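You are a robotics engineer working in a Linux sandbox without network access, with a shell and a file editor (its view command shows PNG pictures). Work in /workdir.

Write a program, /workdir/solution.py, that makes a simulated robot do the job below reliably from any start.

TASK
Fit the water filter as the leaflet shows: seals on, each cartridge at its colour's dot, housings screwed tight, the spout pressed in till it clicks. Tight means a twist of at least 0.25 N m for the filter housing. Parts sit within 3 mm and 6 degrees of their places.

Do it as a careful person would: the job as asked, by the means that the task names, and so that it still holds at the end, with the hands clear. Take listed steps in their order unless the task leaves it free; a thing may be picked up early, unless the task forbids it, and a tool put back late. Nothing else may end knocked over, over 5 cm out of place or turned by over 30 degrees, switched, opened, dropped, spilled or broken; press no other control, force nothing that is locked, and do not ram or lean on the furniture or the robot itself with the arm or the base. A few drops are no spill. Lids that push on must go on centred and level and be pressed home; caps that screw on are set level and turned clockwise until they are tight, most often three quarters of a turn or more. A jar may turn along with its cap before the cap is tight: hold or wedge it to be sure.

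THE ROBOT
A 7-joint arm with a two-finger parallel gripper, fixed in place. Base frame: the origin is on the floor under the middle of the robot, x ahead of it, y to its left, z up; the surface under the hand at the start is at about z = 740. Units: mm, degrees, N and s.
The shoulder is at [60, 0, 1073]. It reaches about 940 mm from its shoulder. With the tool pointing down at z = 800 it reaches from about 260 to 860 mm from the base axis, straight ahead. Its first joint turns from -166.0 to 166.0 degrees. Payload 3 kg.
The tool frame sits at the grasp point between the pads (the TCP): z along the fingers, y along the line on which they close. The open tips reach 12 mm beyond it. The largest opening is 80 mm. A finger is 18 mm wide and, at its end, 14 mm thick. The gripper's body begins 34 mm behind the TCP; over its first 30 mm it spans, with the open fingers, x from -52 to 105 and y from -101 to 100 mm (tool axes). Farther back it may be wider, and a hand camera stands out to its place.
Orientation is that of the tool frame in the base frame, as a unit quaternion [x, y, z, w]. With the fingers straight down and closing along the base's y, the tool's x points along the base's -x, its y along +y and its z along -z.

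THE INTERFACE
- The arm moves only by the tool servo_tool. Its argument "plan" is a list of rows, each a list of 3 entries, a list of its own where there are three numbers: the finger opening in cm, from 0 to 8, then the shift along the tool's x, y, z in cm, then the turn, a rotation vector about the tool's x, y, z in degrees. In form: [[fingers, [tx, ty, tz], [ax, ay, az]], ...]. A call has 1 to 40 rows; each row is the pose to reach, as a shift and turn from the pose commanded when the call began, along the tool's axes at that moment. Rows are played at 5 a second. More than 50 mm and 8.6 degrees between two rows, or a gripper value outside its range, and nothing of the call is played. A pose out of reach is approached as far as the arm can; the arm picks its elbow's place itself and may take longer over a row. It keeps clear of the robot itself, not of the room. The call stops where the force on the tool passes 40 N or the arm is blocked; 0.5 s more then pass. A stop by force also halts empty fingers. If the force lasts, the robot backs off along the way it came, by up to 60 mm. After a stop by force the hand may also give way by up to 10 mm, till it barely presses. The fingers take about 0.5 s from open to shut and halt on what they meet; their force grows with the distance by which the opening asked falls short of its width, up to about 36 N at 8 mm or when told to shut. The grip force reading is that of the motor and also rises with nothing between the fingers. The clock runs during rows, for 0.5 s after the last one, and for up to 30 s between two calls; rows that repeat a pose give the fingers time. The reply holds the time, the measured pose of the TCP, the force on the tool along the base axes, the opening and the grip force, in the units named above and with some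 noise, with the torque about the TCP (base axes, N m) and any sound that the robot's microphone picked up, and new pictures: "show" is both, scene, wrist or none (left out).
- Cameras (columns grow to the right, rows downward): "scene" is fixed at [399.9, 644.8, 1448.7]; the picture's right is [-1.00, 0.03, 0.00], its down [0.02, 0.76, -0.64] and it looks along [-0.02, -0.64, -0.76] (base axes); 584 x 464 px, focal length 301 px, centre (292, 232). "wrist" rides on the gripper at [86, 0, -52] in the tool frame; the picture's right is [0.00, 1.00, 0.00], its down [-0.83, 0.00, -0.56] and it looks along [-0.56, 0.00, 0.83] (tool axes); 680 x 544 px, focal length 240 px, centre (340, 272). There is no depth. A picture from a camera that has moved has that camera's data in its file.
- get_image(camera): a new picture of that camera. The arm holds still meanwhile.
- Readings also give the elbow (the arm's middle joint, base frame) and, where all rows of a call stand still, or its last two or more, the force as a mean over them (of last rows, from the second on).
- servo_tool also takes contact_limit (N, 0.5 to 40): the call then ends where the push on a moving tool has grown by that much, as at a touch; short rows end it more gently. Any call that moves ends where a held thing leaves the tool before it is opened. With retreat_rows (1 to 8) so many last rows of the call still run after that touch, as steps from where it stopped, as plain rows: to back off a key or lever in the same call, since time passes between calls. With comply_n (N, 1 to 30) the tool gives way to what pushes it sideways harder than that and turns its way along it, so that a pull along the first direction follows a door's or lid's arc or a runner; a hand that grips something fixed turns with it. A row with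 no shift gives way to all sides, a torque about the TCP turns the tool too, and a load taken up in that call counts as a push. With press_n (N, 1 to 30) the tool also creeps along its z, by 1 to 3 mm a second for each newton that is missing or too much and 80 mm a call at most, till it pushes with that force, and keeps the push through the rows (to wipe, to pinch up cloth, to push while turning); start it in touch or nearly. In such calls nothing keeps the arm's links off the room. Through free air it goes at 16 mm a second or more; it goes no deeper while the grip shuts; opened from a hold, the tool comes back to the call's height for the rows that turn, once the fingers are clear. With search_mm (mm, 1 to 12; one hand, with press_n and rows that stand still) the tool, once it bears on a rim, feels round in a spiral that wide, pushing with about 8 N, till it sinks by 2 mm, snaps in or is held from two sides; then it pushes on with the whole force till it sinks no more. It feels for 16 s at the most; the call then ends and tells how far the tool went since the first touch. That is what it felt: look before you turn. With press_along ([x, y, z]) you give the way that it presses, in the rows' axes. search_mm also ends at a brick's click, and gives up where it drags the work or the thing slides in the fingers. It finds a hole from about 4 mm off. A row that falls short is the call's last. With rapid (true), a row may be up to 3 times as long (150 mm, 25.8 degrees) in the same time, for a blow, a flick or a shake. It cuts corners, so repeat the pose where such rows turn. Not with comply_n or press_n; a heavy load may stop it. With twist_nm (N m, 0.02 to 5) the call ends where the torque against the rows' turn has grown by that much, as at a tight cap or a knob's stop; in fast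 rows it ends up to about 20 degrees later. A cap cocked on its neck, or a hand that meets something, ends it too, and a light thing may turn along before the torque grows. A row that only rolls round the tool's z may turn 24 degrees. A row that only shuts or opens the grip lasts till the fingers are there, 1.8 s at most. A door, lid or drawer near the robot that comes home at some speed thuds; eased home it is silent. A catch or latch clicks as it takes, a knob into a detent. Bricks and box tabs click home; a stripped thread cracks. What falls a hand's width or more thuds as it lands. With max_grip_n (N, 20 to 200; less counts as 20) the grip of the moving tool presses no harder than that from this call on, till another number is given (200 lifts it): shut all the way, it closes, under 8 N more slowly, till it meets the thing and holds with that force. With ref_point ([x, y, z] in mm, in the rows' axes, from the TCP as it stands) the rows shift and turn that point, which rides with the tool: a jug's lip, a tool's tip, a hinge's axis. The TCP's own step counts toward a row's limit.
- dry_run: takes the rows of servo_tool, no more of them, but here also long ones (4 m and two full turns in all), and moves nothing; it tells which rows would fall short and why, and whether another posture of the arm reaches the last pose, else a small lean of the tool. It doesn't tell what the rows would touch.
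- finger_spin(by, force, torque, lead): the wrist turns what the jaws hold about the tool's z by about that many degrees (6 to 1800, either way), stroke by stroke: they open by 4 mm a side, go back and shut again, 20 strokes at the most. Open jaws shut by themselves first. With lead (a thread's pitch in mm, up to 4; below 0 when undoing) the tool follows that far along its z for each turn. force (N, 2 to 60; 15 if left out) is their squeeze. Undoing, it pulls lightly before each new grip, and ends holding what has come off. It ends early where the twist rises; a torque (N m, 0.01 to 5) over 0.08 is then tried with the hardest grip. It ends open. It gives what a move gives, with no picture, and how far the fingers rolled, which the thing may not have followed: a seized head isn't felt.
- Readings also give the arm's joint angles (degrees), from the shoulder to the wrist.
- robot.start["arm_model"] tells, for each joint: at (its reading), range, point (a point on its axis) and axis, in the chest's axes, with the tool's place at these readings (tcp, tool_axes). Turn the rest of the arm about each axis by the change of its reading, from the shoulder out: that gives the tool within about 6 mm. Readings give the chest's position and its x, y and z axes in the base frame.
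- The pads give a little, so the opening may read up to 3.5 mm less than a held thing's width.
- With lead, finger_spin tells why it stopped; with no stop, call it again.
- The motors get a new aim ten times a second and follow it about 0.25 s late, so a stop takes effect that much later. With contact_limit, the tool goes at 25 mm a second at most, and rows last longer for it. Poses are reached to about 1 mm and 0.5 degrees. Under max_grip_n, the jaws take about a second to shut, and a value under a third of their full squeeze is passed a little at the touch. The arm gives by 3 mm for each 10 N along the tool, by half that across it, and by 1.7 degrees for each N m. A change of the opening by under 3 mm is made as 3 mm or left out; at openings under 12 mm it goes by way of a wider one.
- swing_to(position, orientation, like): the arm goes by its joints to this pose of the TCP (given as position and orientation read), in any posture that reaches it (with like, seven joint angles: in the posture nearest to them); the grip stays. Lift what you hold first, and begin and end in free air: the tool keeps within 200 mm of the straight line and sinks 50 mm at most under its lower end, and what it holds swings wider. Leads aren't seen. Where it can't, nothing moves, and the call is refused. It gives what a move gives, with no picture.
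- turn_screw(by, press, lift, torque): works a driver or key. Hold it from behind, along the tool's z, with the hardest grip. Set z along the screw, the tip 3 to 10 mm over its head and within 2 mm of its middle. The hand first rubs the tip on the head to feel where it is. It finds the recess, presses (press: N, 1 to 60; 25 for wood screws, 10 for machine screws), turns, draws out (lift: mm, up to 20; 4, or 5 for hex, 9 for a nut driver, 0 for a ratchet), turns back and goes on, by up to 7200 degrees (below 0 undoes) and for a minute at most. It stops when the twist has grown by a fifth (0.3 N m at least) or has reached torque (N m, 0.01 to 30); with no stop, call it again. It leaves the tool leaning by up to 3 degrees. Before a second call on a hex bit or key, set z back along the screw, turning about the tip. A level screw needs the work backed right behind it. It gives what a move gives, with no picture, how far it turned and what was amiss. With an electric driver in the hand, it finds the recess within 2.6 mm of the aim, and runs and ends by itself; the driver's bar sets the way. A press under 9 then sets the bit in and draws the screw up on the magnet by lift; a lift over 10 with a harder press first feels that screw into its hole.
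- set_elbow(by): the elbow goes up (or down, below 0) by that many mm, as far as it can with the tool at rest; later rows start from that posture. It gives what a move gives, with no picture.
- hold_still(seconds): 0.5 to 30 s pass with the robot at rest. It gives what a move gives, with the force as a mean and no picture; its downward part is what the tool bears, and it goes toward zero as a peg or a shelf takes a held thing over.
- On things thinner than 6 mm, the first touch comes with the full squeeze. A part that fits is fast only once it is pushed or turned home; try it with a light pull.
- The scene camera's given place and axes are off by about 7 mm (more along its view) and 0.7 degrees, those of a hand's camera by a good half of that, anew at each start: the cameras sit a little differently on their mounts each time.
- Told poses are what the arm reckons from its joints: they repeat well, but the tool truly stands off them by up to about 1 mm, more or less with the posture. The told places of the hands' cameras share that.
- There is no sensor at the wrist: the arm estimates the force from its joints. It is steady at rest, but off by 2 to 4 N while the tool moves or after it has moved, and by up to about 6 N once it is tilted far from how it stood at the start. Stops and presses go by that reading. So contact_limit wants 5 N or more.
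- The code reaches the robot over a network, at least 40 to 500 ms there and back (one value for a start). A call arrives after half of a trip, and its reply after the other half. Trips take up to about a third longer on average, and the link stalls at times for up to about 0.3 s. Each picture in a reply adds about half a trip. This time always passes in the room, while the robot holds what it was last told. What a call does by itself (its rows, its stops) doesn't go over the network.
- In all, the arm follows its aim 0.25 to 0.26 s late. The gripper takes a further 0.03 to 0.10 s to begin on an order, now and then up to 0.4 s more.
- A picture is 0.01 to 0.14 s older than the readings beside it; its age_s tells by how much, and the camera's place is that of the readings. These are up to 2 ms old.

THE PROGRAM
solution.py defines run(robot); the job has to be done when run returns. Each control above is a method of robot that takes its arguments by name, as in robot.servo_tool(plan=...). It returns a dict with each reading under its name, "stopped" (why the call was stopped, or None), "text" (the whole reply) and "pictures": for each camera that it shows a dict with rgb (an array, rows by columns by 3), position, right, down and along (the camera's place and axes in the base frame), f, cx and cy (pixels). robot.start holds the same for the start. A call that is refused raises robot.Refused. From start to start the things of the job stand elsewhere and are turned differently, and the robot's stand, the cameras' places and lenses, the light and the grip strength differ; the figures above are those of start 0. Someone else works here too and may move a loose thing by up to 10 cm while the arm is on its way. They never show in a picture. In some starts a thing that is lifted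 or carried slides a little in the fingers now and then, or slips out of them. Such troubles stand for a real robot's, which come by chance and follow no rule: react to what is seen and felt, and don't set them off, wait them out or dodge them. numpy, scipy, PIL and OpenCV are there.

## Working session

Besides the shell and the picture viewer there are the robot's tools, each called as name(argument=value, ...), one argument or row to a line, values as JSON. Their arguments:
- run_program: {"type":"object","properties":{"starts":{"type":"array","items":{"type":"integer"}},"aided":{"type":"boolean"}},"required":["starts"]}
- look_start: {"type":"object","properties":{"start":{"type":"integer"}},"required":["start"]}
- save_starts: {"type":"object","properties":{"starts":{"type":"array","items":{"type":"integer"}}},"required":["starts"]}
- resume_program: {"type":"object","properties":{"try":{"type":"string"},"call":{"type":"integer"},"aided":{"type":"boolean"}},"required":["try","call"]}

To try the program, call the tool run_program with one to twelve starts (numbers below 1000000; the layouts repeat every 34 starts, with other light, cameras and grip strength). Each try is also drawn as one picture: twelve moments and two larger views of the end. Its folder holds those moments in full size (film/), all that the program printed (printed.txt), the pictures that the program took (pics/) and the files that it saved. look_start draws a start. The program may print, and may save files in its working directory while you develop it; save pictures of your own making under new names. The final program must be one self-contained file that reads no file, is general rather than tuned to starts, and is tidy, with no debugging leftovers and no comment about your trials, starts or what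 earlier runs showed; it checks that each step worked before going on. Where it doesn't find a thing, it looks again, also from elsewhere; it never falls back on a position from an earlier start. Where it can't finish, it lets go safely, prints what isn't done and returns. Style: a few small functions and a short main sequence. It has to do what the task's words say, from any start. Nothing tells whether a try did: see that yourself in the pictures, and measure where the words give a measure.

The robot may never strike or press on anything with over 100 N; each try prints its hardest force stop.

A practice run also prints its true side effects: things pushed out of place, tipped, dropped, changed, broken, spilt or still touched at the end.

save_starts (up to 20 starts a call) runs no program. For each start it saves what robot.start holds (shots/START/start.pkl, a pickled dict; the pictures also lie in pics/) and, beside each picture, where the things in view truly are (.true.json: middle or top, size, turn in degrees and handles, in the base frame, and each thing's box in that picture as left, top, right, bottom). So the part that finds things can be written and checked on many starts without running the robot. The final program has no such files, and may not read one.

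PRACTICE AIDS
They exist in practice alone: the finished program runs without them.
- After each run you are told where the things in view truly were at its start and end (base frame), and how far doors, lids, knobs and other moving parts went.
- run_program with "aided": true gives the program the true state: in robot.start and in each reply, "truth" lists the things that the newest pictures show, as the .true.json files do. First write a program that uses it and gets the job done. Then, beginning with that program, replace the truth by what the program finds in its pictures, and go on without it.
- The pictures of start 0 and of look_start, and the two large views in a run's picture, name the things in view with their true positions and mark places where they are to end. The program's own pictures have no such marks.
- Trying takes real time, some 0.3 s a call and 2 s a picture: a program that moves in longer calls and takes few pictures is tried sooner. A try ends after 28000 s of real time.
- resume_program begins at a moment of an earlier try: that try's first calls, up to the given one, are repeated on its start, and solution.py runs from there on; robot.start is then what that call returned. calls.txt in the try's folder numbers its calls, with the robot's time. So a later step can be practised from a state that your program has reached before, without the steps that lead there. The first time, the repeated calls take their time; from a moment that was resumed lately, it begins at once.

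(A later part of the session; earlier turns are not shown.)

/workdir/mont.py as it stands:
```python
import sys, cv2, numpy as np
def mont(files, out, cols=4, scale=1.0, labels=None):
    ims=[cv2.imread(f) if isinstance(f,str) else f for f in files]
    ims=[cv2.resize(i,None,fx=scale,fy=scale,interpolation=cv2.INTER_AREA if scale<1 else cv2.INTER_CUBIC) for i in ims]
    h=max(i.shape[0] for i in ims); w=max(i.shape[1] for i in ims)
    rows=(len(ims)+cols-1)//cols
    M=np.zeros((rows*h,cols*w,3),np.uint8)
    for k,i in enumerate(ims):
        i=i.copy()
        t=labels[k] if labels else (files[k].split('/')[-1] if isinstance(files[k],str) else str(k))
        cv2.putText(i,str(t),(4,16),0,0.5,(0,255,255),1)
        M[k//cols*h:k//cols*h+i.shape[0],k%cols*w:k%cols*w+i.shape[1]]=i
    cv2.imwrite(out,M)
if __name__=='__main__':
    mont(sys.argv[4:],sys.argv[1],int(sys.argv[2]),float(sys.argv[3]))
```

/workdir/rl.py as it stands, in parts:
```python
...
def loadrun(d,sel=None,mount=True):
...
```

```bash
cd /workdir && cat src/e_find.py src/f_plan.py
```

```text
# ---------------------------------------------------------------- finding things

def refine(views, kind, guess, spread=(20, 20, 0, 0, 0, 20)):
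    """The pose near the guess, moved along the base's axes, that suits the pictures best, and how well."""
    def moved(numbers):
        return nudge(guess[:3, 3] + numbers[:3], numbers[3:]) @ nudge(-guess[:3, 3]) @ guess

    numbers, support = fit(views, kind, lambda x, view: inv(view.camera) @ moved(x), np.array(spread))
    return moved(numbers), support


def on_table(where):
    return pose((*where[:2, 3], TABLE), bearing(where[:3, 0]))


def spot_head(arm):
    """The head's rough pose, looked for from ever more directions."""
    ahead = arm.bearing(arm.tool)
    for radius, aside in product((460, 580), (0, 40, -40, 80, -80, 120, -120)):
        direction = np.clip(ahead + aside, -150, 150)
        view = arm.look_from(downward(arm.polar(direction, radius, TABLE + 300), direction))
        for _, guess in search([view], HEAD, on_table(arm.tool), 560, most=2):
            head, support = refine([view], HEAD, guess, (20, 20, 4, .5, .5, 10))
            if support > .6:
                return on_table(head)
    raise Trouble("the filter head was not found")


def circle(arm, head):
    """Close views from all sides of the head."""
    stops = (-30, 200, -90), (-30, 160, 0), (90, 200, 0), (90, 200, 90), (0, 160, 180), (90, 200, 180)
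    return [arm.look_from(downward(apply(head, (along, 0, height)), arm.bearing(head) + spin)) for along, height, spin in stops]


def sweep(arm, head, shift=0):
    """Views of the whole table, from the far side and from the near side."""
    ahead = arm.bearing(head) + shift
    far = [downward(arm.polar(ahead + aside, 700, TABLE + 290), ahead + aside + 180, -18) for aside in (28, 0, -34)]
    near = [downward(arm.polar(ahead + aside, 470, TABLE + 290), ahead + aside) for aside in (-34, 0, 24)]
    return [arm.look_from(goal) for goal in far + near]


def calibrate(arm, views, rough):
    """The head's exact pose. Finds, along with it, how the camera truly sits on the hand."""
    def head(numbers):
        return rough @ pose((*numbers[:2], 0), numbers[2])

    numbers, support = fit(views, HEAD, lambda x, view: inv(view.told @ nudge(x[3:6], x[6:])) @ head(x),
                           np.array([20, 20, 5, 8, 8, 8, 1, 1, 1]), (14, 9, 5, 3, 2, 1.5))
    print('calib', numbers.round(2), round(support, 2))  # DEV
    if support < .6:
        raise Trouble("the filter head could not be measured")
    arm.mount = nudge(numbers[3:6], numbers[6:])
    for view in views:
        view.remount(arm.mount)
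    return head(numbers)


def read_dots(views, head):
    """The colours of the dots, pin by pin."""
    dots = np.array([[apply(head @ pin, DOT) for pin in PINS]])
    shown = {tint: blend(views, tint, dots)[0] for tint in CARTRIDGES}
    return max(permutations(CARTRIDGES), key=lambda order: sum(shown[tint][k] for k, tint in enumerate(order)))


def table_edges(views, head):
    """The green table's outline, as rows (a, b, c) for which a x + b y + c is the distance beyond an edge."""
    cells = apply(head, grid(720))
    green = cv2.erode((blend(views, "plain", cells, 1) < .4).astype(np.uint8), np.ones((5, 5)))
    labels = cv2.connectedComponents(green)[1]
    return ConvexHull(cells[labels == np.bincount(labels[labels > 0]).argmax(), :2]).equations


def cap_end(views, housing):
    """A lying housing's pose, turned round if the other end is the one that is closed."""
    def closed(where):
        end = where @ nudge((0, 0, 43))
        facing = [view for view in views if (inv(end) @ view.camera)[2, 3] > .35 * distance(end, view.camera)]
        return np.mean(blend(facing, "blue", rod(3, 0, 0, end)[None], .6))

    return max(housing, pose(housing[:3, 3], bearing(-housing[:3, 2]), lean_of(housing)), key=closed)


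class Bench:
    """What is on the table."""

    def __init__(self, arm):
        self.arm = arm
        rough = spot_head(arm)
        close, wide = circle(arm, rough), sweep(arm, rough)
        self.head = Thing(HEAD, calibrate(arm, close + wide, rough))
        self.dots = read_dots(close, self.head.pose)
        self.edges = table_edges(wide, self.head.pose)
        self.leaflet = Thing(LEAFLET, next(search(wide, LEAFLET, self.head.pose @ nudge((0, 240, 0)), 160))[1])
        self.fitted, self.loose, self.held = [], [], None
        self.update(wide)

    def inset(self, points):
        """How far points lie within the table's edges."""
        return -(points[..., :2] @ self.edges[:, :2].T + self.edges[:, 2]).max(-1)

    def is_open(self, points):
        """Whether points lie over the table, beside the head and the leaflet."""
        to_head, to_leaflet = (apply(inv(thing.pose), points) for thing in (self.head, self.leaflet))
        on_head = (abs(to_head[..., :2] - (30, -8)) < (165, 58)).all(-1)
        return (self.inset(points) > 12) & ~on_head & ((abs(to_leaflet[..., 0]) > 220) | (to_leaflet[..., 1] < -8))

    def find(self, views, kind):
        """The loose things of a kind."""
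        wanted, matches, found = kind.count - sum(thing.kind is kind for thing in self.fitted), [], []
        for score, guess in search(views, kind, self.head.pose, 640, self.is_open, wanted + 3) if wanted else ():
            where, support = refine(views, kind, guess)
            if kind is HOUSING and lean_of(where) > 45:
                where, support = refine(views, kind, cap_end(views, where))
            print('   cand', kind.name, where[:3, 3], round(score, 2), round(support, 2)) if VERBOSE else 0  # DEV
            if support > .35 and score * support > .09:
                matches.append((score * support, where))
        for _, where in sorted(matches, key=lambda match: -match[0]):
            if all(distance(where, other.pose) > 30 for other in found):
                found.append(Thing(kind, where))
        return found[:wanted]

    def update(self, views):
        self.loose = [thing for kind in (REST, STAND, SEAL, HOUSING, *CARTRIDGES.values()) for thing in self.find(views, kind)]
        for stand in self.of(STAND):
            self.loose.append(Thing(SPOUT, next(search(views, SPOUT, stand.pose, 0))[1]))
        for rest, seal in product(self.of(REST), self.of(SEAL)):
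            along = (inv(rest.pose) @ seal.pose)[0, 3]
            seal.pose = pose(seal.pose[:3, 3], bearing(rest.pose[:3, 0]) + np.copysign(90, along))

    def of(self, kind):
        return [thing for thing in self.loose if thing.kind is kind]

    def things(self):
        return [self.head, self.leaflet] + self.fitted + self.loose


# ---------------------------------------------------------------- planning

def gap(points, boxes):
    """The least distance from points to boxes."""
    points = points[norm(points, axis=1) < 260]
    beyond = np.maximum(abs(points[:, None] - boxes.mean(1)) - (boxes[:, 1] - boxes[:, 0]) / 2, 0)
    return norm(beyond, axis=2).min(initial=50)


class Room:
    """Tells how far the hand, and what it holds, keep from the things on the table."""

    def __init__(self, things, opening, touched=()):
        self.boxes = hand_boxes(opening)
        self.corners = np.vstack([block(low, high, 1000) for low, high in self.boxes[4:]])
        self.all = np.vstack([thing.points() for thing in things])
        self.untouched = np.vstack([thing.points() for thing in things if thing not in touched])

    def __call__(self, tool, held=None):
        gaps = [gap(apply(inv(tool), self.untouched), self.boxes[:4]), gap(apply(inv(tool), self.all), self.boxes[4:]),
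                apply(tool, self.corners)[:, 2].min() - TABLE]
        if held:
            own = Thing(held.kind, np.eye(4)).points()
            gaps.append(gap(apply(inv(tool @ held.pose), self.all), np.array([[own.min(0), own.max(0)]])))
        return min(gaps)


def is_handy(kind, tool):
    """Whether the tool points down well enough, with its fingers side by side."""
    return lean_of(tool) > 123 and (kind is SEAL or abs(tool[2, 1]) < .1)


def effort(arm, room, tool, rise):
    """How awkward it is to work at a pose, and the wrist's roll there; infinite where it can't be done."""
    clear = min(room(tool), room(backed(tool, 25)), room(backed(tool, 60)), room(raised(tool, rise / 2)))
    joints = arm.posture(tool) if clear > 3 else None
    if joints is None or any(arm.posture(near, joints) is None for near in (backed(tool, BACK), raised(tool, rise))):
        return np.inf, 0
    return 4 * max(0, 16 - clear) + 1.5 * max(0, 58 - joints[3]) + max(0, abs(joints[4]) - 40) / 2 + max(0, 10 - joints[5]), joints[6]


def choose(bench, part, start, goals):
    """The easiest grip on a part that lies at start, and goal for it; or None."""
    arm, kind = bench.arm, part.kind
    others = [thing for thing in bench.things() if thing is not part]
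    rooms = Room(others, kind.opening, bench.of(REST) + bench.of(SEAL) if kind is SEAL else ()), Room(others, kind.widths[1] + 12, [bench.head])
    known = {}

    def cost(end, tool):
        key = end, (tool.round(1) + 0).tobytes()
        if key not in known:
            known[key] = effort(arm, rooms[end], tool, kind.rise)
        return known[key]

    pairs = [(360 - lean_of(start @ grip) - lean_of(goal @ grip), grip, goal)
             for grip in kind.grips if is_handy(kind, start @ grip) for goal in goals if is_handy(kind, goal @ grip)]
    best, chosen = np.inf, None
    for tilts, grip, goal in sorted(pairs, key=lambda pair: pair[0]):
        first, roll = cost(0, start @ grip) if tilts / 2 < best else (np.inf, 0)
        if tilts / 2 + first < best:
            second, last_roll = cost(1, goal @ grip)
            total = tilts / 2 + first + second + abs(last_roll - roll) / 20 + abs(last_roll + 45) / 40
            if total < best:
                best, chosen = total, (grip, goal)
    if chosen: print('   choose', kind.name, round(best, 1), len(known), chosen and [(round(180 - lean_of(t)), round(bearing(t[:3, 1]) - 90 - arm.bearing(t)) % 360) for t in (start @ chosen[0], chosen[1] @ chosen[0])])  # DEV
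    return chosen


def free_spots(bench, part, count=3):
    """Clear places on the table, handy for the arm and near the part, as poses."""
    arm = bench.arm
    spots = np.array([arm.polar(arm.bearing(part.pose) + aside, radius, TABLE) for aside in range(-70, 71, 3) for radius in range(420, 701, 20)])
    clear = cKDTree(np.vstack([thing.points()[:, :2] for thing in bench.things() if thing is not part])).query(spots[:, :2])[0]
    merit = np.minimum(np.minimum(clear, bench.inset(spots)), 130) - norm(spots - part.pose[:3, 3], axis=1) / 12
    merit -= abs(norm((spots - arm.shoulder)[:, :2], axis=1) - 540) / 8
    found = []
    for _ in range(count):
        found.append(spots[merit.argmax()])
        merit[norm(spots - found[-1], axis=1) < 70] = -np.inf
    return [nudge(spot) for spot in found]


def spun(where, step=15):
    return [nudge(where[:3, 3], (0, 0, spin)) @ nudge(-where[:3, 3]) @ where for spin in range(0, 360, step)]


def next_move(bench, kind, seats):
    """A part, a grip and a goal for it: a seat if that can be, else upright on a free spot, else lying handier."""
    def upright(part):
        return [goal for spot in free_spots(bench, part) for goal in spun(spot @ kind.stances[0])]

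    def lying(part):
        ways = [spot @ pose(spin=bench.arm.bearing(spot) + side) @ kind.stances[1] for spot in free_spots(bench, part) for side in (-70, 70)]
        return [way for way in ways if choose(bench, part, way, upright(part))]

    parts = sorted(bench.of(kind), key=lambda part: lean_of(part.pose) + distance(part.pose, seats[0]) / 10)
    for goals, part in product((lambda part: seats if lean_of(part.pose) < 45 else [], upright, lying), parts):
        chosen = choose(bench, part, part.pose, goals(part))
        if chosen:
            return part, *chosen
    raise Trouble(f"there is no way to take the {kind.name}" if parts else f"no {kind.name} was found")
```

```bash
cd /workdir && cat src/g_act.py src/z_dev.py build.sh tail_log.py rl.py
```

```text
# ---------------------------------------------------------------- handling

def at_height(tool, height):
    return raised(tool, max(0, height - tool[2, 3]))


def rise(arm):
    """Takes the empty hand up, clear of all things."""
    above = at_height(arm.tool, CLEAR)
    while arm.posture(above) is None and norm((above[:3, 3] - arm.shoulder)[:2]) > 700:
        above = nudge(apply(pose(spin=arm.bearing(above)), (-10, 0, 0))) @ above
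    if distance(above, arm.tool) > 3:
        arm.move(above)


def hover(arm, goal):
    """Brings the empty hand to a pose from above."""
    rise(arm)
    above = at_height(goal, CLEAR)
    while arm.posture(above) is None and norm((above[:3, 3] - arm.shoulder)[:2]) > 700:
        above = nudge(apply(pose(spin=arm.bearing(above)), (-10, 0, 0))) @ above
    arm.swing(above)
    arm.move(goal)


def close_on(arm, kind, tool):
    """Goes in to a pose and shuts the fingers there."""
    arm.move(backed(tool, 45), contact_limit=12)
    arm.settle(backed(tool, 45))
    if arm.feel(tool):
        raise Trouble(f"the hand met something on its way to the {kind.name}")
    arm.settle(tool)
    arm.jaws(0, max_grip_n=kind.squeeze)
    if not kind.widths[0] < arm.width < kind.widths[1]:
        raise Trouble(f"the grip on the {kind.name} reads {arm.width} mm")


def take(bench, part, grip):
    """Picks a part up. Gives it back as a thing in the tool's frame."""
    arm, kind = bench.arm, part.kind
    arm.opening = 80
    hover(arm, backed(part.pose @ grip, BACK))
    where, support = refine([arm.look()], kind, part.pose, (10, 10, 0, 0, 0, 0 if kind is SEAL else 10))
    print('   take', kind.name, where[:3, 3], 'moved', where[:3, 3] - part.pose[:3, 3], round(support, 2), TRUTH(arm, kind, where))  # DEV
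    if support < .35 or distance(where, part.pose) > 10:
        raise Trouble(f"the {kind.name} is not where it was")
    arm.opening = kind.opening
    close_on(arm, kind, where @ grip)
    bench.loose.remove(part)
    bench.held = Thing(kind, inv(arm.tool) @ where)
    arm.move(raised(arm.tool, kind.rise))


def carry(bench, goal):
    """Takes the held part to a pose of the tool, no higher than it has to."""
    arm = bench.arm
    room = Room(bench.things(), arm.width)
    for height in range(TABLE, CLEAR + 100, 15):
        way = arm.arc(at_height(arm.tool, height), at_height(goal, height))
        if way and all(room(row, bench.held) > 8 for a, b in zip(way, way[1:]) for row in between(a, b, 15, 5)):
            print('   carry at', height)  # DEV
            return arm.move(*way, goal)
    raise Trouble("there is no free way for the part")


def measure_held(bench):
    """Looks at how the part sits in the fingers."""
    held = bench.held
    numbers, support = fit([bench.arm.look()], held.kind,
                           lambda x, view: inv(view.camera) @ view.tool @ nudge(x[:3], x[3:]) @ held.pose, np.array([4, .5, 4, 1, 5, 1]))
    print('   held', numbers, round(support, 2), TRUTH(bench.arm, held.kind, bench.arm.tool @ held.pose), TRUTH(bench.arm, held.kind, bench.arm.tool @ nudge(numbers[:3], numbers[3:]) @ held.pose))  # DEV


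def lower(bench, goal, beyond=4):
    """Lowers the held part toward a pose till it bears on something. Gives how far above the pose it is then."""
    arm, held = bench.arm, bench.held
    tool = goal @ inv(held.pose)
    carry(bench, raised(tool, held.kind.rise))
    measure_held(bench)
    arm.settle(raised(tool, held.kind.rise))
    arm.feel(raised(tool, -beyond), 6)
    print('   lowered', (arm.tool - tool)[:3, 3], arm.reply['force'], TRUTH(arm, held.kind, arm.tool @ held.pose))  # DEV
    return (arm.tool - tool)[2, 3]


def release(bench, extra=16):
    arm = bench.arm
    arm.jaws(min(80, arm.width + extra))
    bench.held = None
    arm.move(backed(arm.tool, BACK))


def fetch(bench, kind, seats):
    """Picks up a part of a kind, after standing it up if need be, to put it at one of the seats. Gives that seat."""
    for _ in range(4):
        part, grip, goal = next_move(bench, kind, seats)
        take(bench, part, grip)
        if any(goal is seat for seat in seats):
            return goal
        if lower(bench, goal) > 5:
            raise Trouble(f"the {kind.name} met something as it was set down")
        release(bench)
        bench.loose.append(Thing(kind, goal))
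    raise Trouble(f"the {kind.name} can't be taken upright")


# ---------------------------------------------------------------- the steps

def inspect(bench, kind, seat):
    """The pose of a part at its seat, as the hand's camera sees it now, and how well."""
    where, support = refine([bench.arm.look()], kind, seat, (2, 2, 4, 3, 3, 5 if kind is SPOUT else 0))
    print('   inspect', kind.name, (where - seat)[:3, 3], round(lean_of(where), 1), round(support, 2), TRUTH(bench.arm, kind, seat))  # DEV
    return where, support


def put_seal(bench, seat):
    arm = bench.arm
    goal = fetch(bench, SEAL, spun(raised(seat, 20)))
    lower(bench, goal)
    outward = arm.tool[:3, 3] - goal[:3, 3]
    arm.opening = 12
    arm.play([nudge(outward * (1, 1, 0) / 8) @ arm.tool] * 4)
    bench.held = None
    arm.move(raised(arm.tool, 25))
    arm.opening = 80
    arm.move(backed(arm.tool, 50))
    inspect(bench, SEAL, seat)


def put_cartridge(bench, seat, kind):
    lower(bench, fetch(bench, kind, spun(seat)))
    release(bench)
    inspect(bench, kind, seat)


def put_housing(bench, seat):
    arm = bench.arm
    lower(bench, fetch(bench, HOUSING, spun(raised(seat, 6))))
    if lean_of(arm.tool) < 178:
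        release(bench)
        arm.opening = 70
        tool = downward(apply(seat, (0, 0, 45)), arm.bearing(seat) + 45)
        hover(arm, backed(tool, 45))
        close_on(arm, HOUSING, tool)
    bench.held = None
    for _ in range(4):
        reply = arm.note(arm.robot.finger_spin(by=400, force=20, torque=.4, lead=3))
        print('   spin', reply.get('fingers rolled'), reply['stopped'], arm.tool[:3, 3], reply['joint angles'])  # DEV
        if reply["stopped"]:
            break
    arm.opening = 72
    arm.move(backed(arm.tool, BACK))
    inspect(bench, HOUSING, seat)


def put_spout(bench, seat):
    arm = bench.arm
    lower(bench, fetch(bench, SPOUT, [seat]))
    for force in (15, 22, 30):
        arm.play([arm.tool] * 10, press_n=force, press_along=(-arm.tool[2, :3]).tolist())
        print('   press', force, arm.tool[:3, 3], arm.reply.get('heard'), arm.reply['force'])  # DEV
        if arm.reply.get("heard"):
            break
    arm.play([raised(arm.tool, 0)] * 2)
    release(bench)
    inspect(bench, SPOUT, seat)


def steps(bench):
    """The leaflet's steps: the kind of part, its seat, and what fits it."""
    head = bench.head.pose
    pins = [head @ pin for pin in PINS]
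    yield from ((SEAL, raised(pin, 32), put_seal) for pin in pins)
    yield from ((CARTRIDGES[tint], raised(pin, 81), partial(put_cartridge, kind=CARTRIDGES[tint])) for pin, tint in zip(pins, bench.dots))
    yield from ((HOUSING, raised(pin, 85), put_housing) for pin in pins)
    yield SPOUT, head @ SOCKET @ pose((0, 0, 30), -90), put_spout


def run(robot):
    arm = Arm(robot)
    bench = Bench(arm)
    _STATE.update(head=bench.head.pose, mount=arm.mount)  # DEV
    for kind, seat, put in steps(bench):
        for attempt in range(3):
            try:
                print(f'[{len(_LOG)}]', kind.name)  # DEV
                put(bench, seat)
                bench.fitted.append(Thing(kind, seat))
                break
            except Trouble as trouble:
                print(f"{kind.name}: {trouble}")
                arm.look()  # DEV
                if bench.held:
                    return
                arm.opening = kind.opening
                arm.move(backed(arm.tool, 40))
                arm.opening = 80
                rise(arm)
                bench.update(sweep(arm, bench.head.pose))
        else:
            return
    rise(arm)


def TRUTH(arm, kind, where):  # DEV
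    c = apply(where, (28, 0, 71.3)) if kind is SPOUT else where[:3, 3]  # DEV
    ts = [t for t in arm.reply.get('truth') or [] if t['name'].endswith(kind.name)]  # DEV
    if not ts: return ''  # DEV
    t = min(ts, key=lambda t: norm(c - t['centre']))  # DEV
    return 'T%s tilt %s/%.0f' % ((t['centre'] - c).round(1), t['tilt'], lean_of(where)) + (' yaw %.1f' % ((t['yaw'] - 90 - bearing(where[:3, 0]) + 180) % 360 - 180) if kind is SPOUT else '')  # DEV
#!/bin/bash
# build.sh [experiment files]
cd /workdir; cat src/*.py "$@" tail_log.py > solution.py; python -m py_compile solution.py

# ======== dev logging
import pickle as _pk, traceback as _tb, time as _time
np.set_printoptions(precision=2,suppress=True,linewidth=170)
_LOG=[]; _STATE={}
class _Proxy:
    def __init__(s,r): s._r=r; s.start=r.start; s.Refused=r.Refused
    def __getattr__(s,n):
        f=getattr(s._r,n)
        def g(**k):
            try: r=f(**k)
            except s._r.Refused as e:
                print('REFUSED',n,e); raise
            e={a:b for a,b in r.items() if a!='pictures'}; e['call']=n; e['args']=k
            e['pictures']={c:{a:b for a,b in p.items() if a!='rgb'} for c,p in r.get('pictures',{}).items()}
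            _LOG.append(e)
            if r.get('stopped') or r.get('heard'): print('   #%d'%len(_LOG),n,np.array(r.get('position')),r.get('width'),str(r.get('stopped'))[:90],r.get('heard') or '')
            return r
        return g
_main=globals().get('experiment') or run
def run(robot):
    try: _main(_Proxy(robot))
    except Exception: _tb.print_exc(); print(_tb.format_exc()[-600:])
    _pk.dump({'log':_LOG,'state':_STATE,'start':{a:b for a,b in robot.start.items() if a!='pictures'}},open('log.pkl','wb'))
"""dev: load a run's views"""
import glob,time,sys,pickle,json,os
exec(''.join(open(f).read() for f in sorted(glob.glob('/workdir/src/*.py'))))
import dev
from mont import mont
np.set_printoptions(precision=2,suppress=True,linewidth=170)
def toolof(e): return nudge(e['position'],Rotation.from_quat(e['orientation']).as_rotvec(degrees=True))
def loadrun(d,sel=None,mount=True):
    L=pickle.load(open(d+'/log.pkl','rb')); fs=[f for f in sorted(glob.glob(d+'/pics/*_wrist.png')) if not f.endswith('/000_wrist.png')]
    es=[(n+1,e) for n,e in enumerate(L['log']) if 'wrist' in e['pictures']]; V=[]
    fs=fs[len(fs)-len(es):]
    for k,((n,e),f) in enumerate(zip(es,fs)):
        if sel is not None and not sel(k,n,len(es)): continue
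        p=dict(e['pictures']['wrist']); p['rgb']=cv2.imread(f)[:,:,::-1].copy()
        v=View(p,toolof(e),e['width']); v.truth=e.get('truth'); v.n=n; v.file=f
        if mount and 'mount' in L['state']: v.remount(L['state']['mount'])
        V.append(v)
    return L,V
def draw(v,items,s=1,gain=1.3,box=None):
    x0,y0,x1,y1=box or (0,0,680,544)
    im=cv2.resize(np.clip(v.rgb[:,:,::-1]*gain*(.7+.3*v.free[...,None]),0,255).astype(np.uint8)[y0:y1,x0:x1],None,fx=s,fy=s,interpolation=cv2.INTER_CUBIC if s>1 else cv2.INTER_AREA)
    for shape,w in items:
        for P,t in shape.pieces:
            h=cv2.convexHull(((v.pixels(apply(inv(v.camera)@w,P))-(x0,y0))*s-.5).astype(np.float32))
            cv2.polylines(im,[np.round(h*16).astype(np.int32)],True,(0,0,255),1,cv2.LINE_AA,4)
    return im
```

```bash
cd /workdir && ls runs runs/016_start4 | head -80 && cat runs/016_start4/printed.txt | cut -c1-220
```

```text
runs:
002_start1
004_start0
005_start0
006_start0
007_start0
008_start0
009_start0
010_start0
011_start0
012_start0
013_start0
014_start1
014_start13
014_start2
014_start30
014_start4
014_start8
015_start0
015_start1
015_start13
015_start2
015_start3
015_start30
015_start31
015_start4
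016_start0
016_start4

runs/016_start4:
calls.txt
film
film.png
log.pkl
pics
printed.txt
solution.py
calib [ 1.13  2.56 -0.55  0.07  0.43  2.39  0.08 -0.11  0.31] 0.9
[26] seal
   choose seal 8.9 54 [(5, 194), (5, 189)]
   take seal [ 511.83 -539.89  754.  ] moved [0.63 0.45 0.  ] 0.71 T[ 1.2 -1.1  0. ] tilt 0/0
   carry at 740
   held [-1.05  0.53  1.68  1.23 -2.4   0.08] 0.72 T[-1.5 -1.2  0.3] tilt 1/0 T[-0.4 -1.8  1.5] tilt 1/3
   #45 servo_tool [ 414.8 -485.5  799.5] 5.6 stopped in row 2: the force on the tool changed by as much as was asked; the commanded pos 
   lowered [-0.31  0.64  1.2 ] [2.1, -0.2, 2.9] T[-1.9 -1.1  0.9] tilt 1/0
   inspect seal [ 0.45 -0.33  1.55] 2.5 0.64 T[ 0.8 -0.5  0. ] tilt 0/0
[49] seal
   choose seal 15.2 112 [(5, 197), (5, 192)]
   take seal [ 463.35 -604.    754.  ] moved [ 0.85 -0.67  0.  ] 0.55 T[0.7 0.  0. ] tilt 0/0
   carry at 740
   held [ 1.05 -0.43 -0.27 -0.56 -1.24 -0.09] 0.88 T[-0.9 -0.3  0.4] tilt 0/0 T[-1.8  0.1 -0.2] tilt 0/1
   #65 servo_tool [ 390.9 -511.4  799.4] 5.3 stopped in row 2: the force on the tool passed its limit at 40 N (the readings are from af 
   lowered [ 0.51 -0.21  1.8 ] [2.8, 1.6, 2.4] T[-0.6 -0.2  0.3] tilt 0/0
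   inspect seal [ 1.47 -0.    1.44] 2.6 0.65 T[ 0.9 -0.4  0. ] tilt 0/0
[69] seal
   choose seal 6.6 54 [(5, 23), (5, 20)]
   take seal [ 414.82 -668.16  754.  ] moved [ 0.97 -1.25  0.  ] 0.65 T[0.2 0.2 0. ] tilt 0/0
   carry at 740
   held [ 1.47  0.35 -0.67  0.6  -0.65  0.12] 0.92 T[-0.6 -0.4  0.2] tilt 0/0 T[ 0.2 -1.6 -0.8] tilt 0/1
   #84 servo_tool [ 331.3 -572.6  799.6] 5.6 stopped in row 2: the force on the tool changed by as much as was asked; the commanded pos 
   lowered [ 0.46 -0.69  1.2 ] [2.6, 1.0, 2.1] T[-0.4  0.4  0.7] tilt 0/0
   inspect seal [-0.07  1.34  0.99] 2.3 0.65 T[0.1 0.7 0. ] tilt 0/0
[88] white cartridge
   choose white cartridge 0.3 48 [(0, 54), (0, 51)]
   take white cartridge [ 622.15 -275.03  775.  ] moved [1.16 0.81 0.  ] 0.96 T[-0.1 -1.   0. ] tilt 0/0
   carry at 740
   held [-3.59 -0.39  1.65  0.3   0.06 -0.07] 0.47 T[-0.4 -1.  -0.2] tilt 0/0 T[-4.  -0.5  1.5] tilt 0/0
   #108 servo_tool [ 434.4 -468.3  845.8] 34.6 stopped in row 1: the force on the tool changed by as much as was asked; the commanded pos 
   lowered [ 0.36  0.57 -0.1 ] [2.0, 0.7, 1.4] T[-0.5 -1.1  0.1] tilt 0/0
   inspect white cartridge [ 0.16 -0.03 -0.67] 0.7 0.36 T[-0.2 -0.5  0. ] tilt 0/0
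[111] black cartridge
   choose black cartridge 0.3 48 [(0, 38), (0, 44)]
   take black cartridge [ 583.21 -445.96  775.  ] moved [1.17 0.12 0.  ] 0.83 T[-0.2 -1.   0. ] tilt 0/0
   carry at 935
   held [-3.23 -0.15  1.9   0.34 -1.59 -0.03] 0.19 T[ 0.2 -0.7  0.5] tilt 0/0 T[-3.6  0.6  2.4] tilt 0/2
   #131 servo_tool [ 373.3 -528.5  846.2] 34.6 stopped in row 1: the force on the tool changed by as much as was asked; the commanded pos 
   lowered [ 0.25  0.05 -0.2 ] [0.5, 0.9, 2.6] T[-0.2 -0.7  0.2] tilt 1/1
   inspect black cartridge [ 1.9  -0.31 -0.38] 1.0 0.19 T[-0.1 -0.4  0. ] tilt 0/0
[134] orange cartridge
   choose orange cartridge 0.4 48 [(0, 47), (0, 52)]
   take orange cartridge [ 388.51 -279.81  775.  ] moved [0.3  0.12 0.  ] 0.8 T[ 0.5 -0.2  0. ] tilt 0/0
   carry at 920
   held [-3.22 -0.02  0.27  0.08 -1.51  0.02] 0.2 T[ 0.2 -0.4  0.4] tilt 0/0 T[-3.5  0.6  0.7] tilt 0/1
   #151 servo_tool [ 313.6 -588.5  845.6] 34.6 stopped in row 1: the force on the tool changed by as much as was asked; the commanded pos 
   lowered [ 0.17 -0.27 -0.  ] [1.0, 1.6, 1.4] T[ 0.8 -0.1  0. ] tilt 0/0
   inspect orange cartridge [ 1.05  0.77 -0.49] 0.9 0.21 T[ 1.1 -0.3  0. ] tilt 0/0
[154] housing
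   choose housing 0.5 48 [(0, 58), (0, 51)]
   take housing [ 204.51 -744.47  790.  ] moved [0. 0. 0.] 0.0 T[-47.5  55.5   0. ] tilt 0/0
housing: the housing is not where it was
[173] housing
   choose housing 0.3 48 [(0, 49), (0, 51)]
   take housing [ 156.5  -688.34  790.  ] moved [0.23 0.35 0.  ] 0.7 T[ 0.5 -0.7  0. ] tilt 0/0
   carry at 950
   held [-2.39  0.45  0.69 -0.13  0.75 -0.04] 0.54 T[ 0.6  0.5 -0.1] tilt 0/0 T[-1.2 -0.   0.6] tilt 0/1
   #190 servo_tool [ 433.  -468.5  870. ] 52.5 stopped in row 3: the force on the tool changed by as much as was asked; the commanded pos 
   lowered [-0.28 -0.36 -0.4 ] [0.7, -0.1, 2.1] T[0.1 0.1 0.4] tilt 0/0
   spin 400.0 None [ 433.9 -468.1  866.5] [-45.2, 25.1, -6.1, 117.1, 2.7, 37.5, -12.0]
   #192 finger_spin [ 434.  -468.9  862.4] 67.0 the twist at the wrist rose to the torque asked for 
   spin 271.0 the twist at the wrist rose to the torque asked for [ 434.  -468.9  862.4] [-27.6, 27.9, -24.1, 116.4, 16.4, 38.6, 58.7]
   inspect housing [ 0.09  0.06 -2.57] 0.2 0.74 T[-0.2 -0.5  0. ] tilt 0/0
[194] housing
   choose housing 57.0 148 [(46, 294), (45, 113)]
   choose housing 53.9 76 [(36, 66), (55, 113)]
   choose housing 57.0 148 [(46, 294), (45, 113)]
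   choose housing 53.9 148 [(46, 66), (45, 113)]
   choose housing 56.7 148 [(46, 294), (45, 113)]
   choose housing 54.1 76 [(36, 66), (55, 113)]
   choose housing 3.4 22 [(1, 34), (1, 70)]
   take housing [ 116.6  -594.61  767.2 ] moved [ 0.69 -0.6   0.  ] 0.58 T[-0.6 -0.4 -0.2] tilt 91/91
   carry at 740
   held [-0.95 -0.05  1.85  0.05  1.03  0.09] 0.66 T[-0.7  0.5 -0. ] tilt 91/91 T[-1.6  0.8  1.9] tilt 91/92
   #214 servo_tool [ 121.3 -476.6  766.9] 50.2 stopped in row 3: the force on the tool changed by as much as was asked; the commanded pos 
   lowered [-0.16 -0.72 -0.2 ] [1.4, 0.2, 3.2] T[-0.5 -0.2 -0. ] tilt 91/91
   choose housing 54.2 76 [(36, 66), (55, 117)]
   take housing [ 122.08 -474.09  767.2 ] moved [0.43 2.03 0.  ] 0.53 T[-0.1  0.1 -0.2] tilt 91/91
   carry at 740
   held [0.24 0.1  1.27 0.   0.34 0.13] 0.51 T[-1.7  0.2 -0.4] tilt 0/0 T[-2.2 -0.3  0.5] tilt 0/0
   #237 servo_tool [  90.8 -538.3  830.1] 52.5 stopped in row 3: the force on the tool changed by as much as was asked; the commanded pos 
   lowered [-0.57  0.99  0.53] [0.5, 1.0, 0.1] T[-2.2 -0.  -0.5] tilt 0/0
   choose housing 0.5 48 [(0, 57), (0, 59)]
   take housing [  89.18 -538.22  790.  ] moved [-2.64  0.94  0.  ] 0.78 T[0.8 0.2 0. ] tilt 0/0
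   carry at 950
   held [-2.75 -0.17  1.05 -0.32  0.86  0.06] 0.55 T[ 1.1 -0.3  0.2] tilt 0/0 T[-1.  -0.3  1.3] tilt 0/1
   #259 servo_tool [ 372.4 -528.7  870. ] 52.5 stopped in row 3: the force on the tool changed by as much as was asked; the commanded pos 
   lowered [-0.38 -0.2  -0.3 ] [1.9, 0.3, 3.0] T[ 0.4 -0.2  0.3] tilt 0/0
   spin 400.0 None [ 374.1 -528.4  866.7] [-52.1, 27.7, -7.3, 112.2, 4.5, 41.2, -21.7]
   #261 finger_spin [ 373.6 -529.   864.2] 67.0 the twist at the wrist rose to the torque asked for 
   spin 281.0 the twist at the wrist rose to the torque asked for [ 373.6 -529.   864.2] [-34.4, 30.7, -26.1, 111.8, 19.5, 42.4, 56.0]
   inspect housing [ 0.29  0.23 -2.39] 0.3 0.69 T[-0.1 -0.4  0. ] tilt 0/0
[263] housing
   choose housing 56.3 148 [(46, 294), (45, 105)]
   choose housing 53.5 76 [(36, 66), (55, 120)]
   choose housing 56.3 148 [(46, 294), (45, 105)]
   choose housing 53.2 148 [(46, 66), (45, 105)]
   choose housing 56.7 148 [(46, 293), (45, 105)]
   choose housing 53.1 76 [(36, 67), (55, 120)]
   choose housing 2.5 24 [(1, 52), (1, 70)]
   take housing [ 118.55 -767.49  767.2 ] moved [ 0.12 -0.78  0.  ] 0.64 T[-0.5 -0.5 -0.2] tilt 91/91
   carry at 740
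   held [-0.92 -0.56  0.78  0.07  0.95  0.06] 0.68 T[-0.6 -0.2  0.9] tilt 91/91 T[-1.2  0.7  1.7] tilt 91/92
   #279 servo_tool [   6.5 -538.2  767. ] 50.2 stopped in row 3: the force on the tool changed by as much as was asked; the commanded pos 
   lowered [-0.5  -0.51 -0.7 ] [2.3, 3.1, 3.1] T[-0.4 -0.   0.5] tilt 91/91
   choose housing 53.3 148 [(36, 66), (55, 112)]
   take housing [   7.29 -535.9   767.2 ] moved [0.38 1.58 0.  ] 0.6 T[-0.3  0.9 -0.2] tilt 91/91
   carry at 740
   held [-0.66  0.12  2.74  0.03  2.04  0.58] 0.51 T[-1.2  0.1 -0.9] tilt 1/0 T[-2.3 -0.7  0.1] tilt 1/2
   #297 servo_tool [ -12.1 -616.1  830.2] 52.1 stopped in row 3: the force on the tool changed by as much as was asked; the commanded pos 
   lowered [-0.12 -0.19  0.92] [1.8, -0.4, 0.8] T[-1.5  0.1 -0.9] tilt 0/0
   choose housing 0.5 48 [(0, 67), (0, 67)]
   take housing [ -12.85 -615.66  790.  ] moved [-1.14  0.28  0.  ] 0.57 T[-0.2  0.7  0. ] tilt 0/0
   carry at 740
   held [-2.18  0.25  1.37 -0.1   0.88  0.11] 0.5 T[-0.3  0.5 -0.1] tilt 0/0 T[-1.8  0.2  1.3] tilt 0/1
   #319 servo_tool [ 313.8 -589.1  870.1] 53.1 stopped in row 3: the force on the tool changed by as much as was asked; the commanded pos 
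   lowered [ 0.33 -0.61 -0.3 ] [-0.2, 0.2, 0.8] T[-0.3  0.5  0.3] tilt 0/0
   spin 400.0 None [ 314.6 -589.   865.6] [-60.4, 31.2, -6.7, 106.8, 4.9, 41.8, -29.2]
   #321 finger_spin [ 314.4 -588.3  863.1] 67.7 the twist at the wrist rose to the torque asked for 
   spin 292.0 the twist at the wrist rose to the torque asked for [ 314.4 -588.3  863.1] [-41.6, 34.7, -26.9, 106.1, 20.9, 44.0, 51.2]
   inspect housing [ 0.32 -0.1  -2.67] 0.6 0.73 T[ 0.1 -0.3  0. ] tilt 0/0
[323] spout
   choose spout 24.3 16 [(9, 104), (10, 27)]
   take spout [ 330.11 -752.07  747.  ] moved [-0.54 -2.51  0.  ] 0.22 T[2.5 0.9 0.4] tilt 1/1 yaw 3.0
spout: the spout is not where it was
[341] spout
   choose spout 22.3 14 [(9, 109), (10, 27)]
   take spout [ 331.45 -748.83  747.  ] moved [0.83 0.64 0.  ] 0.21 T[-0.5  0.3  0.4] tilt 1/1 yaw -3.1
spout: the spout is not where it was
[358] spout
   choose spout 22.0 14 [(9, 109), (10, 27)]
   take spout [ 331.02 -748.83  747.  ] moved [0.36 0.66 0.  ] 0.25 T[-0.   0.2  0.4] tilt 1/1 yaw -2.9
spout: the spout is not where it was
```

```bash
cd /workdir && cat t10.py t11.py dev.py mont.py; cat runs/016_start0/printed.txt | cut -c1-220 | tail -30
```

```text
from rl import *
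import rl
def bench_of(L,V):
    b=Bench.__new__(Bench); H=L['state']['head']; wide=V[-6:]
    b.head=Thing(HEAD,H); b.dots=read_dots(V[-12:-6],H); b.edges=table_edges(wide,H)
    b.leaflet=Thing(LEAFLET, next(search(wide, LEAFLET, H @ nudge((0, 240, 0)), 160))[1]); b.fitted=[]; b.update(wide)
    a=Arm.__new__(Arm)
    class R: start=L['start']
    b.arm=Arm(R); b.arm.note(L['log'][-1])
    return b
def check(b,T):
    out=''
    for th in b.loose:
        k=th.kind.name; w=th.pose
        c=apply(w,(28,0,71.3)) if k=='spout' else w[:3,3]+(0,0,{'spout stand':14,'seal rest':6}.get(k,0))
        tt=[t for t in T if t['name'].endswith(k) and norm(c-t['centre'])<15]
        if not tt: out+=' ??%s%s'%(k,c); continue
        e='%.1f'%norm(c-tt[0]['centre'])
        if k=='housing' and tt[0]['tilt']>45: e+='/%.0f'%((bearing(w[:3,2])-tt[0]['yaw']+180)%360-180)
        if k=='spout': e+='/%.0f'%((bearing(w[:3,0])+90-tt[0]['yaw']+180)%360-180)
        out+=' %s:%s'%(k[:2]+k[-1],e)
    return out
if __name__=='__main__':
  for d in sorted(glob.glob(sys.argv[1])):
    L,V=loadrun(d); V=V[-12:]; t0=time.time()
    T={ (t['name'],tuple(t['centre'])):t for v in V for t in v.truth}.values()
    b=bench_of(L,V); print(d[9:],len(b.loose),[x[0] for x in b.dots],(inv(b.head.pose)@b.leaflet.pose)[:2,3],check(b,T),'%.1fs'%(time.time()-t0))
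from t10 import *
import io,contextlib
for d in sorted(glob.glob(sys.argv[1])):
    L,V=loadrun(d); V=V[-12:]; t0=time.time()
    b=bench_of(L,V); out=d[9:]; todo=list(steps(b)); n=0
    while todo and n<16:
        n+=1; kind,seat,put=todo.pop(0)
        goals=[seat] if kind is SPOUT else spun(raised(seat,{SEAL:20,HOUSING:6}.get(kind,0)))
        try:
          for _ in range(4):
            f=io.StringIO()
            with contextlib.redirect_stdout(f): part,grip,goal=next_move(b,kind,goals)
            out+=' |'+kind.name[:3]+f.getvalue().splitlines()[-1].split(kind.name)[1].replace(', ',',')
            b.loose.remove(part)
            if any(goal is g for g in goals): break
            b.loose.append(Thing(kind,goal))
          b.fitted.append(Thing(kind,seat))
        except Trouble as t: out+=' !!'+str(t); todo.insert(1,(kind,seat,put))
    print(out,'%.1fs'%(time.time()-t0))
import json, glob, cv2, numpy as np
from scipy.spatial.transform import Rotation as Rot
from scipy.optimize import least_squares
def load(path):
    d=json.load(open(path.replace('.png','.json')))
    d['rgb']=cv2.imread(path)[:,:,::-1].copy()
    d['name']=path.split('/')[-1]
    return d
def pose(d,m=np.zeros(6)):
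    R=Rot.from_matrix(np.column_stack([d['right'],d['down'],d['along']])).as_matrix()
    return np.array(d['position'])+R@m[:3], R@Rot.from_rotvec(m[3:6],degrees=True).as_matrix()
def proj(d,P,m=np.zeros(6)):
    c,R=pose(d,m); q=(np.asarray(P,float)-c)@R
    return q[...,:2]/q[...,2:]*d['f']+[d['cx'],d['cy']]
def ray(d,uv,m=np.zeros(6)):
    c,R=pose(d,m); uv=np.asarray(uv,float)
    q=np.concatenate([(uv-[d['cx'],d['cy']])/d['f'],np.ones(uv.shape[:-1]+(1,))],-1)@R.T
    return c,q/np.linalg.norm(q,axis=-1,keepdims=True)
def hit(d,uv,z,m=np.zeros(6)):
    c,q=ray(d,uv,m); return c+q*((z-c[2])/q[...,2:])
def tri(obs,m=np.zeros(6)):
    A=np.zeros((3,3));b=np.zeros(3)
    for d,uv in obs:
        c,q=ray(d,uv,m); M=np.eye(3)-np.outer(q,q); A+=M; b+=M@c
    return np.linalg.solve(A,b)
def crop(d,box,s=4,gain=1.0,grid=10):
    x0,y0,x1,y1=box
    im=d['rgb'][y0:y1,x0:x1,::-1] if isinstance(d,dict) else d[y0:y1,x0:x1]
    im=cv2.resize(cv2.convertScaleAbs(im,alpha=gain),None,fx=s,fy=s,interpolation=cv2.INTER_CUBIC)
    return im
def gridcrop(d,box,s=5,gain=1.2,step=20):
    x0,y0,x1,y1=box
    im=crop(d,box,s,gain)
    for x in range((x0//step+1)*step,x1,step):
        X=int((x-x0+.5)*s); cv2.line(im,(X,0),(X,12),(0,255,255),1); cv2.putText(im,str(x),(X-12,26),0,.45,(0,255,255),1)
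    for y in range((y0//step+1)*step,y1,step):
        Y=int((y-y0+.5)*s); cv2.line(im,(0,Y),(12,Y),(0,255,255),1); cv2.putText(im,str(y),(14,Y+4),0,.45,(0,255,255),1)
    return im

from scipy.ndimage import map_coordinates, gaussian_filter1d
ANG=np.linspace(0,2*np.pi,48,endpoint=False)
def lathe(prof,o=(0,0,0),R=np.eye(3)):
    P=np.concatenate([np.column_stack([r*np.cos(ANG),r*np.sin(ANG),np.full(len(ANG),z)]) for r,z in prof])
    return P@R.T+o
def hull_samples(uv,step=3):
    h=cv2.convexHull(uv.astype(np.float32),returnPoints=False).ravel()
    i,j=h,np.roll(h,-1); e=uv[j]-uv[i]; l=np.linalg.norm(e,axis=1)+1e-9
    cum=np.r_[0,np.cumsum(l)]; n=int(np.clip(cum[-1]/step,12,120)); s=(np.arange(n)+.5)*cum[-1]/n
    k=np.searchsorted(cum,s)-1; t=(s-cum[k])/l[k]
    nr=np.column_stack([e[k,1],-e[k,0]])/l[k,None]
    p=uv[i[k]]*(1-t[:,None])+uv[j[k]]*t[:,None]
    nr*=np.sign(np.sum(nr*(p-uv[h].mean(0)),1))[:,None]
    return i[k],j[k],t,p,nr
def chan(c,kind):
    r,g,b=c[...,0],c[...,1],c[...,2]; s=r+g+b+30
    return {'blue':(b-(r+g)/2)/s*3,'orange':(r-(b+g)/2)/s*3,'dark':-np.log(s)*.5,'light':np.log(s)*.5,'ng':((r+b)/2-g)/s*4}[kind]
def edges(v,p,nr,kind,reach):
    if 'f32' not in v: v['f32']=v['rgb'].astype(np.float32)
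    s=np.arange(-reach-3,reach+3.01,.5)
    q=(p[:,None]+nr[:,None]*s[None,:,None]-.5).astype(np.float32)
    c=cv2.remap(v['f32'],q[...,0],q[...,1],cv2.INTER_LINEAR,borderMode=cv2.BORDER_REPLICATE)
    g=np.linalg.norm(gaussian_filter1d(c,1.2,axis=1,order=1),axis=2)
    k=chan(gaussian_filter1d(c,1.2,axis=1),kind)
    d=np.zeros_like(k); d[:,4:-4]=k[:,:-8]-k[:,8:]
    pk=np.zeros_like(g,bool); pk[:,6:-6]=((g>=np.roll(g,1,1))&(g>np.roll(g,-1,1)))[:,6:-6]
    sc=pk*np.clip(d,0,None)*np.sqrt(g)
    b=sc.argmax(1); r=np.arange(len(p)); b1=np.clip(b,1,len(s)-2)
    off=(g[r,b1-1]-g[r,b1+1])/(2*(g[r,b1-1]-2*g[r,b1]+g[r,b1+1])-1e-9)
    ok=(sc[r,b]>0)&(d[r,b]>.08)&(p[:,0]>8)&(p[:,0]<672)&(p[:,1]>8)&(p[:,1]<490)&~((p[:,1]>345)&(abs(p[:,0]-340)>75))
    return p+nr*(s[b]+.5*np.clip(off,-1,1))[:,None],ok
def fit(V,model,x0,mount,reaches=(6,3,2,1.5),prior=None,draw=None,shift=False):
    x=np.array(x0,float)
    for reach in reaches:
        obs=[]
        parts=model(x)
        for vi,v in enumerate(V):
            m=mount(x,vi); c,R=pose(v,m)
            for k,(P,kind) in enumerate(parts):
                if ((P-c)@R[:,2]).min()<20: continue
                uv=proj(v,P,m)
                if uv[:,0].max()<0 or uv[:,0].min()>680 or uv[:,1].max()<0 or uv[:,1].min()>500: continue
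                i,j,t,p,nr=hull_samples(uv)
                e,ok=edges(v,p,nr,kind,reach)
                if ok.sum()>3: obs.append((vi,k,i[ok],j[ok],t[ok,None],e[ok],nr[ok]))
        def res(x):
            parts=model(x); out=[]
            cams=[pose(v,mount(x,vi)) for vi,v in enumerate(V)]
            for vi,k,i,j,t,e,nr in obs:
                P=parts[k][0]; c,R=cams[vi]; q=(np.stack([P[i],P[j]])-c)@R; uv=q[...,:2]/q[...,2:]*V[vi]['f']+[340,272]
                out.append(np.sum((uv[0]*(1-t)+uv[1]*t-e)*nr,1))
            if prior is not None: out.append(prior(x))
            return np.concatenate(out)
        r=least_squares(res,x,loss='cauchy',f_scale=max(.4,reach/5),max_nfev=12,diff_step=None); x=r.x
        print(reach,len(r.fun),np.median(abs(r.fun)).round(3))
    return x
def overlay(v,parts,m,box=(0,0,680,544),s=2,gain=1.3):
    im=crop(v,box,s,gain)
    for P,kind in parts:
        uv=(proj(v,P,m)-box[:2])*s-.5
        h=cv2.convexHull(uv.astype(np.float32))
        cv2.polylines(im,[np.round(h*16).astype(np.int32)],True,(0,0,255),1,cv2.LINE_AA,4)
    return im
def truth(i):
    T={}
    for c in ('scene','wrist'):
        for t in json.load(open(f'/workdir/shots/{i}/pics/000_{c}.true.json'))['things']:
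            T[(t['name'],tuple(t['centre']))]=t
    return list(T.values())
import sys, cv2, numpy as np
def mont(files, out, cols=4, scale=1.0, labels=None):
    ims=[cv2.imread(f) if isinstance(f,str) else f for f in files]
    ims=[cv2.resize(i,None,fx=scale,fy=scale,interpolation=cv2.INTER_AREA if scale<1 else cv2.INTER_CUBIC) for i in ims]
    h=max(i.shape[0] for i in ims); w=max(i.shape[1] for i in ims)
    rows=(len(ims)+cols-1)//cols
    M=np.zeros((rows*h,cols*w,3),np.uint8)
    for k,i in enumerate(ims):
        i=i.copy()
        t=labels[k] if labels else (files[k].split('/')[-1] if isinstance(files[k],str) else str(k))
        cv2.putText(i,str(t),(4,16),0,0.5,(0,255,255),1)
        M[k//cols*h:k//cols*h+i.shape[0],k%cols*w:k%cols*w+i.shape[1]]=i
    cv2.imwrite(out,M)
if __name__=='__main__':
    mont(sys.argv[4:],sys.argv[1],int(sys.argv[2]),float(sys.argv[3]))
   carry at 740
   held [-3.99 -0.24  1.89  0.41  0.47 -0.02] 0.6 T[0.1 0.1 0.2] tilt 0/0 T[-1.3 -3.5  2.1] tilt 0/1
   #113 servo_tool [637.3 274.8 846.2] 34.9 stopped in row 1: the force on the tool changed by as much as was asked; the commanded pos 
   lowered [-0.12 -0.21 -0.2 ] [1.3, -1.6, -0.6] T[ 0.5 -0.1  0.2] tilt 0/0
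   inspect white cartridge [ 0.56  1.05 -1.65] 1.3 0.41 T[ 0.4 -0.3  0. ] tilt 0/0
[116] black cartridge
   choose black cartridge 0.6 48 [(0, 32), (0, 42)]
   take black cartridge [595.4  397.78 775.  ] moved [0.28 0.   0.  ] 0.85 T[0.6 0.2 0. ] tilt 0/0
   carry at 935
   held [-2.79 -0.21  1.36  0.01 -0.58  0.02] 0.38 T[ 0.  -0.6  0.2] tilt 0/0 T[-1.7 -3.2  1.6] tilt 0/1
   #133 servo_tool [637.5 190.2 845.6] 34.6 stopped in row 1: the force on the tool changed by as much as was asked; the commanded pos 
   lowered [-0.3  -0.29 -0.4 ] [2.1, 0.6, 1.4] T[ 0.5 -0.   0.4] tilt 0/0
   inspect black cartridge [-0.04 -0.07  0.03] 0.4 0.14 T[ 0.3 -0.3  0. ] tilt 0/0
[136] orange cartridge
   choose orange cartridge 0.5 48 [(0, 42), (0, 50)]
   take orange cartridge [423.38 301.57 775.  ] moved [-0.3   0.06  0.  ] 0.91 T[-0.4  0.4  0. ] tilt 0/0
   carry at 740
   held [-2.34  0.22  1.14 -0.62 -0.21  0.03] 0.37 T[-0.6  0.2  0.5] tilt 0/0 T[-1.4 -2.1  1.6] tilt 0/0
   #153 servo_tool [637.6 105.5 846.1] 34.6 stopped in row 1: the force on the tool changed by as much as was asked; the commanded pos 
   lowered [ 0.32  0.11 -0.2 ] [0.0, 1.7, -0.4] T[ 0.  -0.5  0.2] tilt 0/0
   inspect orange cartridge [ 0.35 -0.08 -0.26] 0.4 0.26 T[ 0.2 -0.3  0. ] tilt 0/0
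[156] housing
   choose housing 86.3 148 [(46, 123), (45, 111)]
housing: a pose is out of reach
[171] housing
   choose housing 86.4 148 [(46, 123), (45, 111)]
housing: a pose is out of reach
[185] housing
   choose housing 86.3 148 [(46, 123), (45, 111)]
housing: a pose is out of reach
```

```bash
cd /workdir && cat > t20.py <<'EOF'
from rl import *
L,V=loadrun('runs/016_start4')
print([(k,v.n) for k,v in enumerate(V)])
ims=[]
for v in V:
    if v.n in (106,107,129,130,149,150,188,189):
        ims.append(cv2.resize(np.clip(v.rgb[150:400,240:440,::-1]*1.3,0,255).astype(np.uint8),None,fx=2.4,fy=2.4,interpolation=cv2.INTER_CUBIC))
print(len(ims))
mont(ims,'v/a.png',4,1)
EOF
python t20.py
```

```text
[(0, 2), (1, 4), (2, 6), (3, 8), (4, 10), (5, 12), (6, 14), (7, 16), (8, 18), (9, 20), (10, 22), (11, 24), (12, 26), (13, 29), (14, 41), (15, 49), (16, 53), (17, 62), (18, 69), (19, 73), (20, 82), (21, 88), (22, 92), (23, 104), (24, 111), (25, 115), (26, 127), (27, 134), (28, 138), (29, 147), (30, 154), (31, 158), (32, 159), (33, 163), (34, 165), (35, 167), (36, 169), (37, 171), (38, 173), (39, 176), (40, 188), (41, 194), (42, 198), (43, 210), (44, 220), (45, 233), (46, 243), (47, 255), (48, 263), (49, 267), (50, 278), (51, 285), (52, 293), (53, 303), (54, 315), (55, 323), (56, 327), (57, 328), (58, 331), (59, 333), (60, 335), (61, 337), (62, 339), (63, 341), (64, 344), (65, 345), (66, 348), (67, 350), (68, 352), (69, 354), (70, 356), (71, 358), (72, 361), (73, 362), (74, 365), (75, 367), (76, 369), (77, 371), (78, 373), (79, 375)]
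1
```

```bash
cd /workdir && cat > t20.py <<'EOF'
from rl import *
L,V=loadrun('runs/016_start4')
ims=[]
for v in V:
    if v.n in (104,127,147,188,41,210,233,111):
        ims.append(cv2.resize(np.clip(v.rgb[170:480,220:460,::-1]*1.3,0,255).astype(np.uint8),None,fx=1.9,fy=1.9,interpolation=cv2.INTER_CUBIC))
print(len(ims))
mont(ims,'v/a.png',4,1)
EOF
python t20.py
```

```text
8
```

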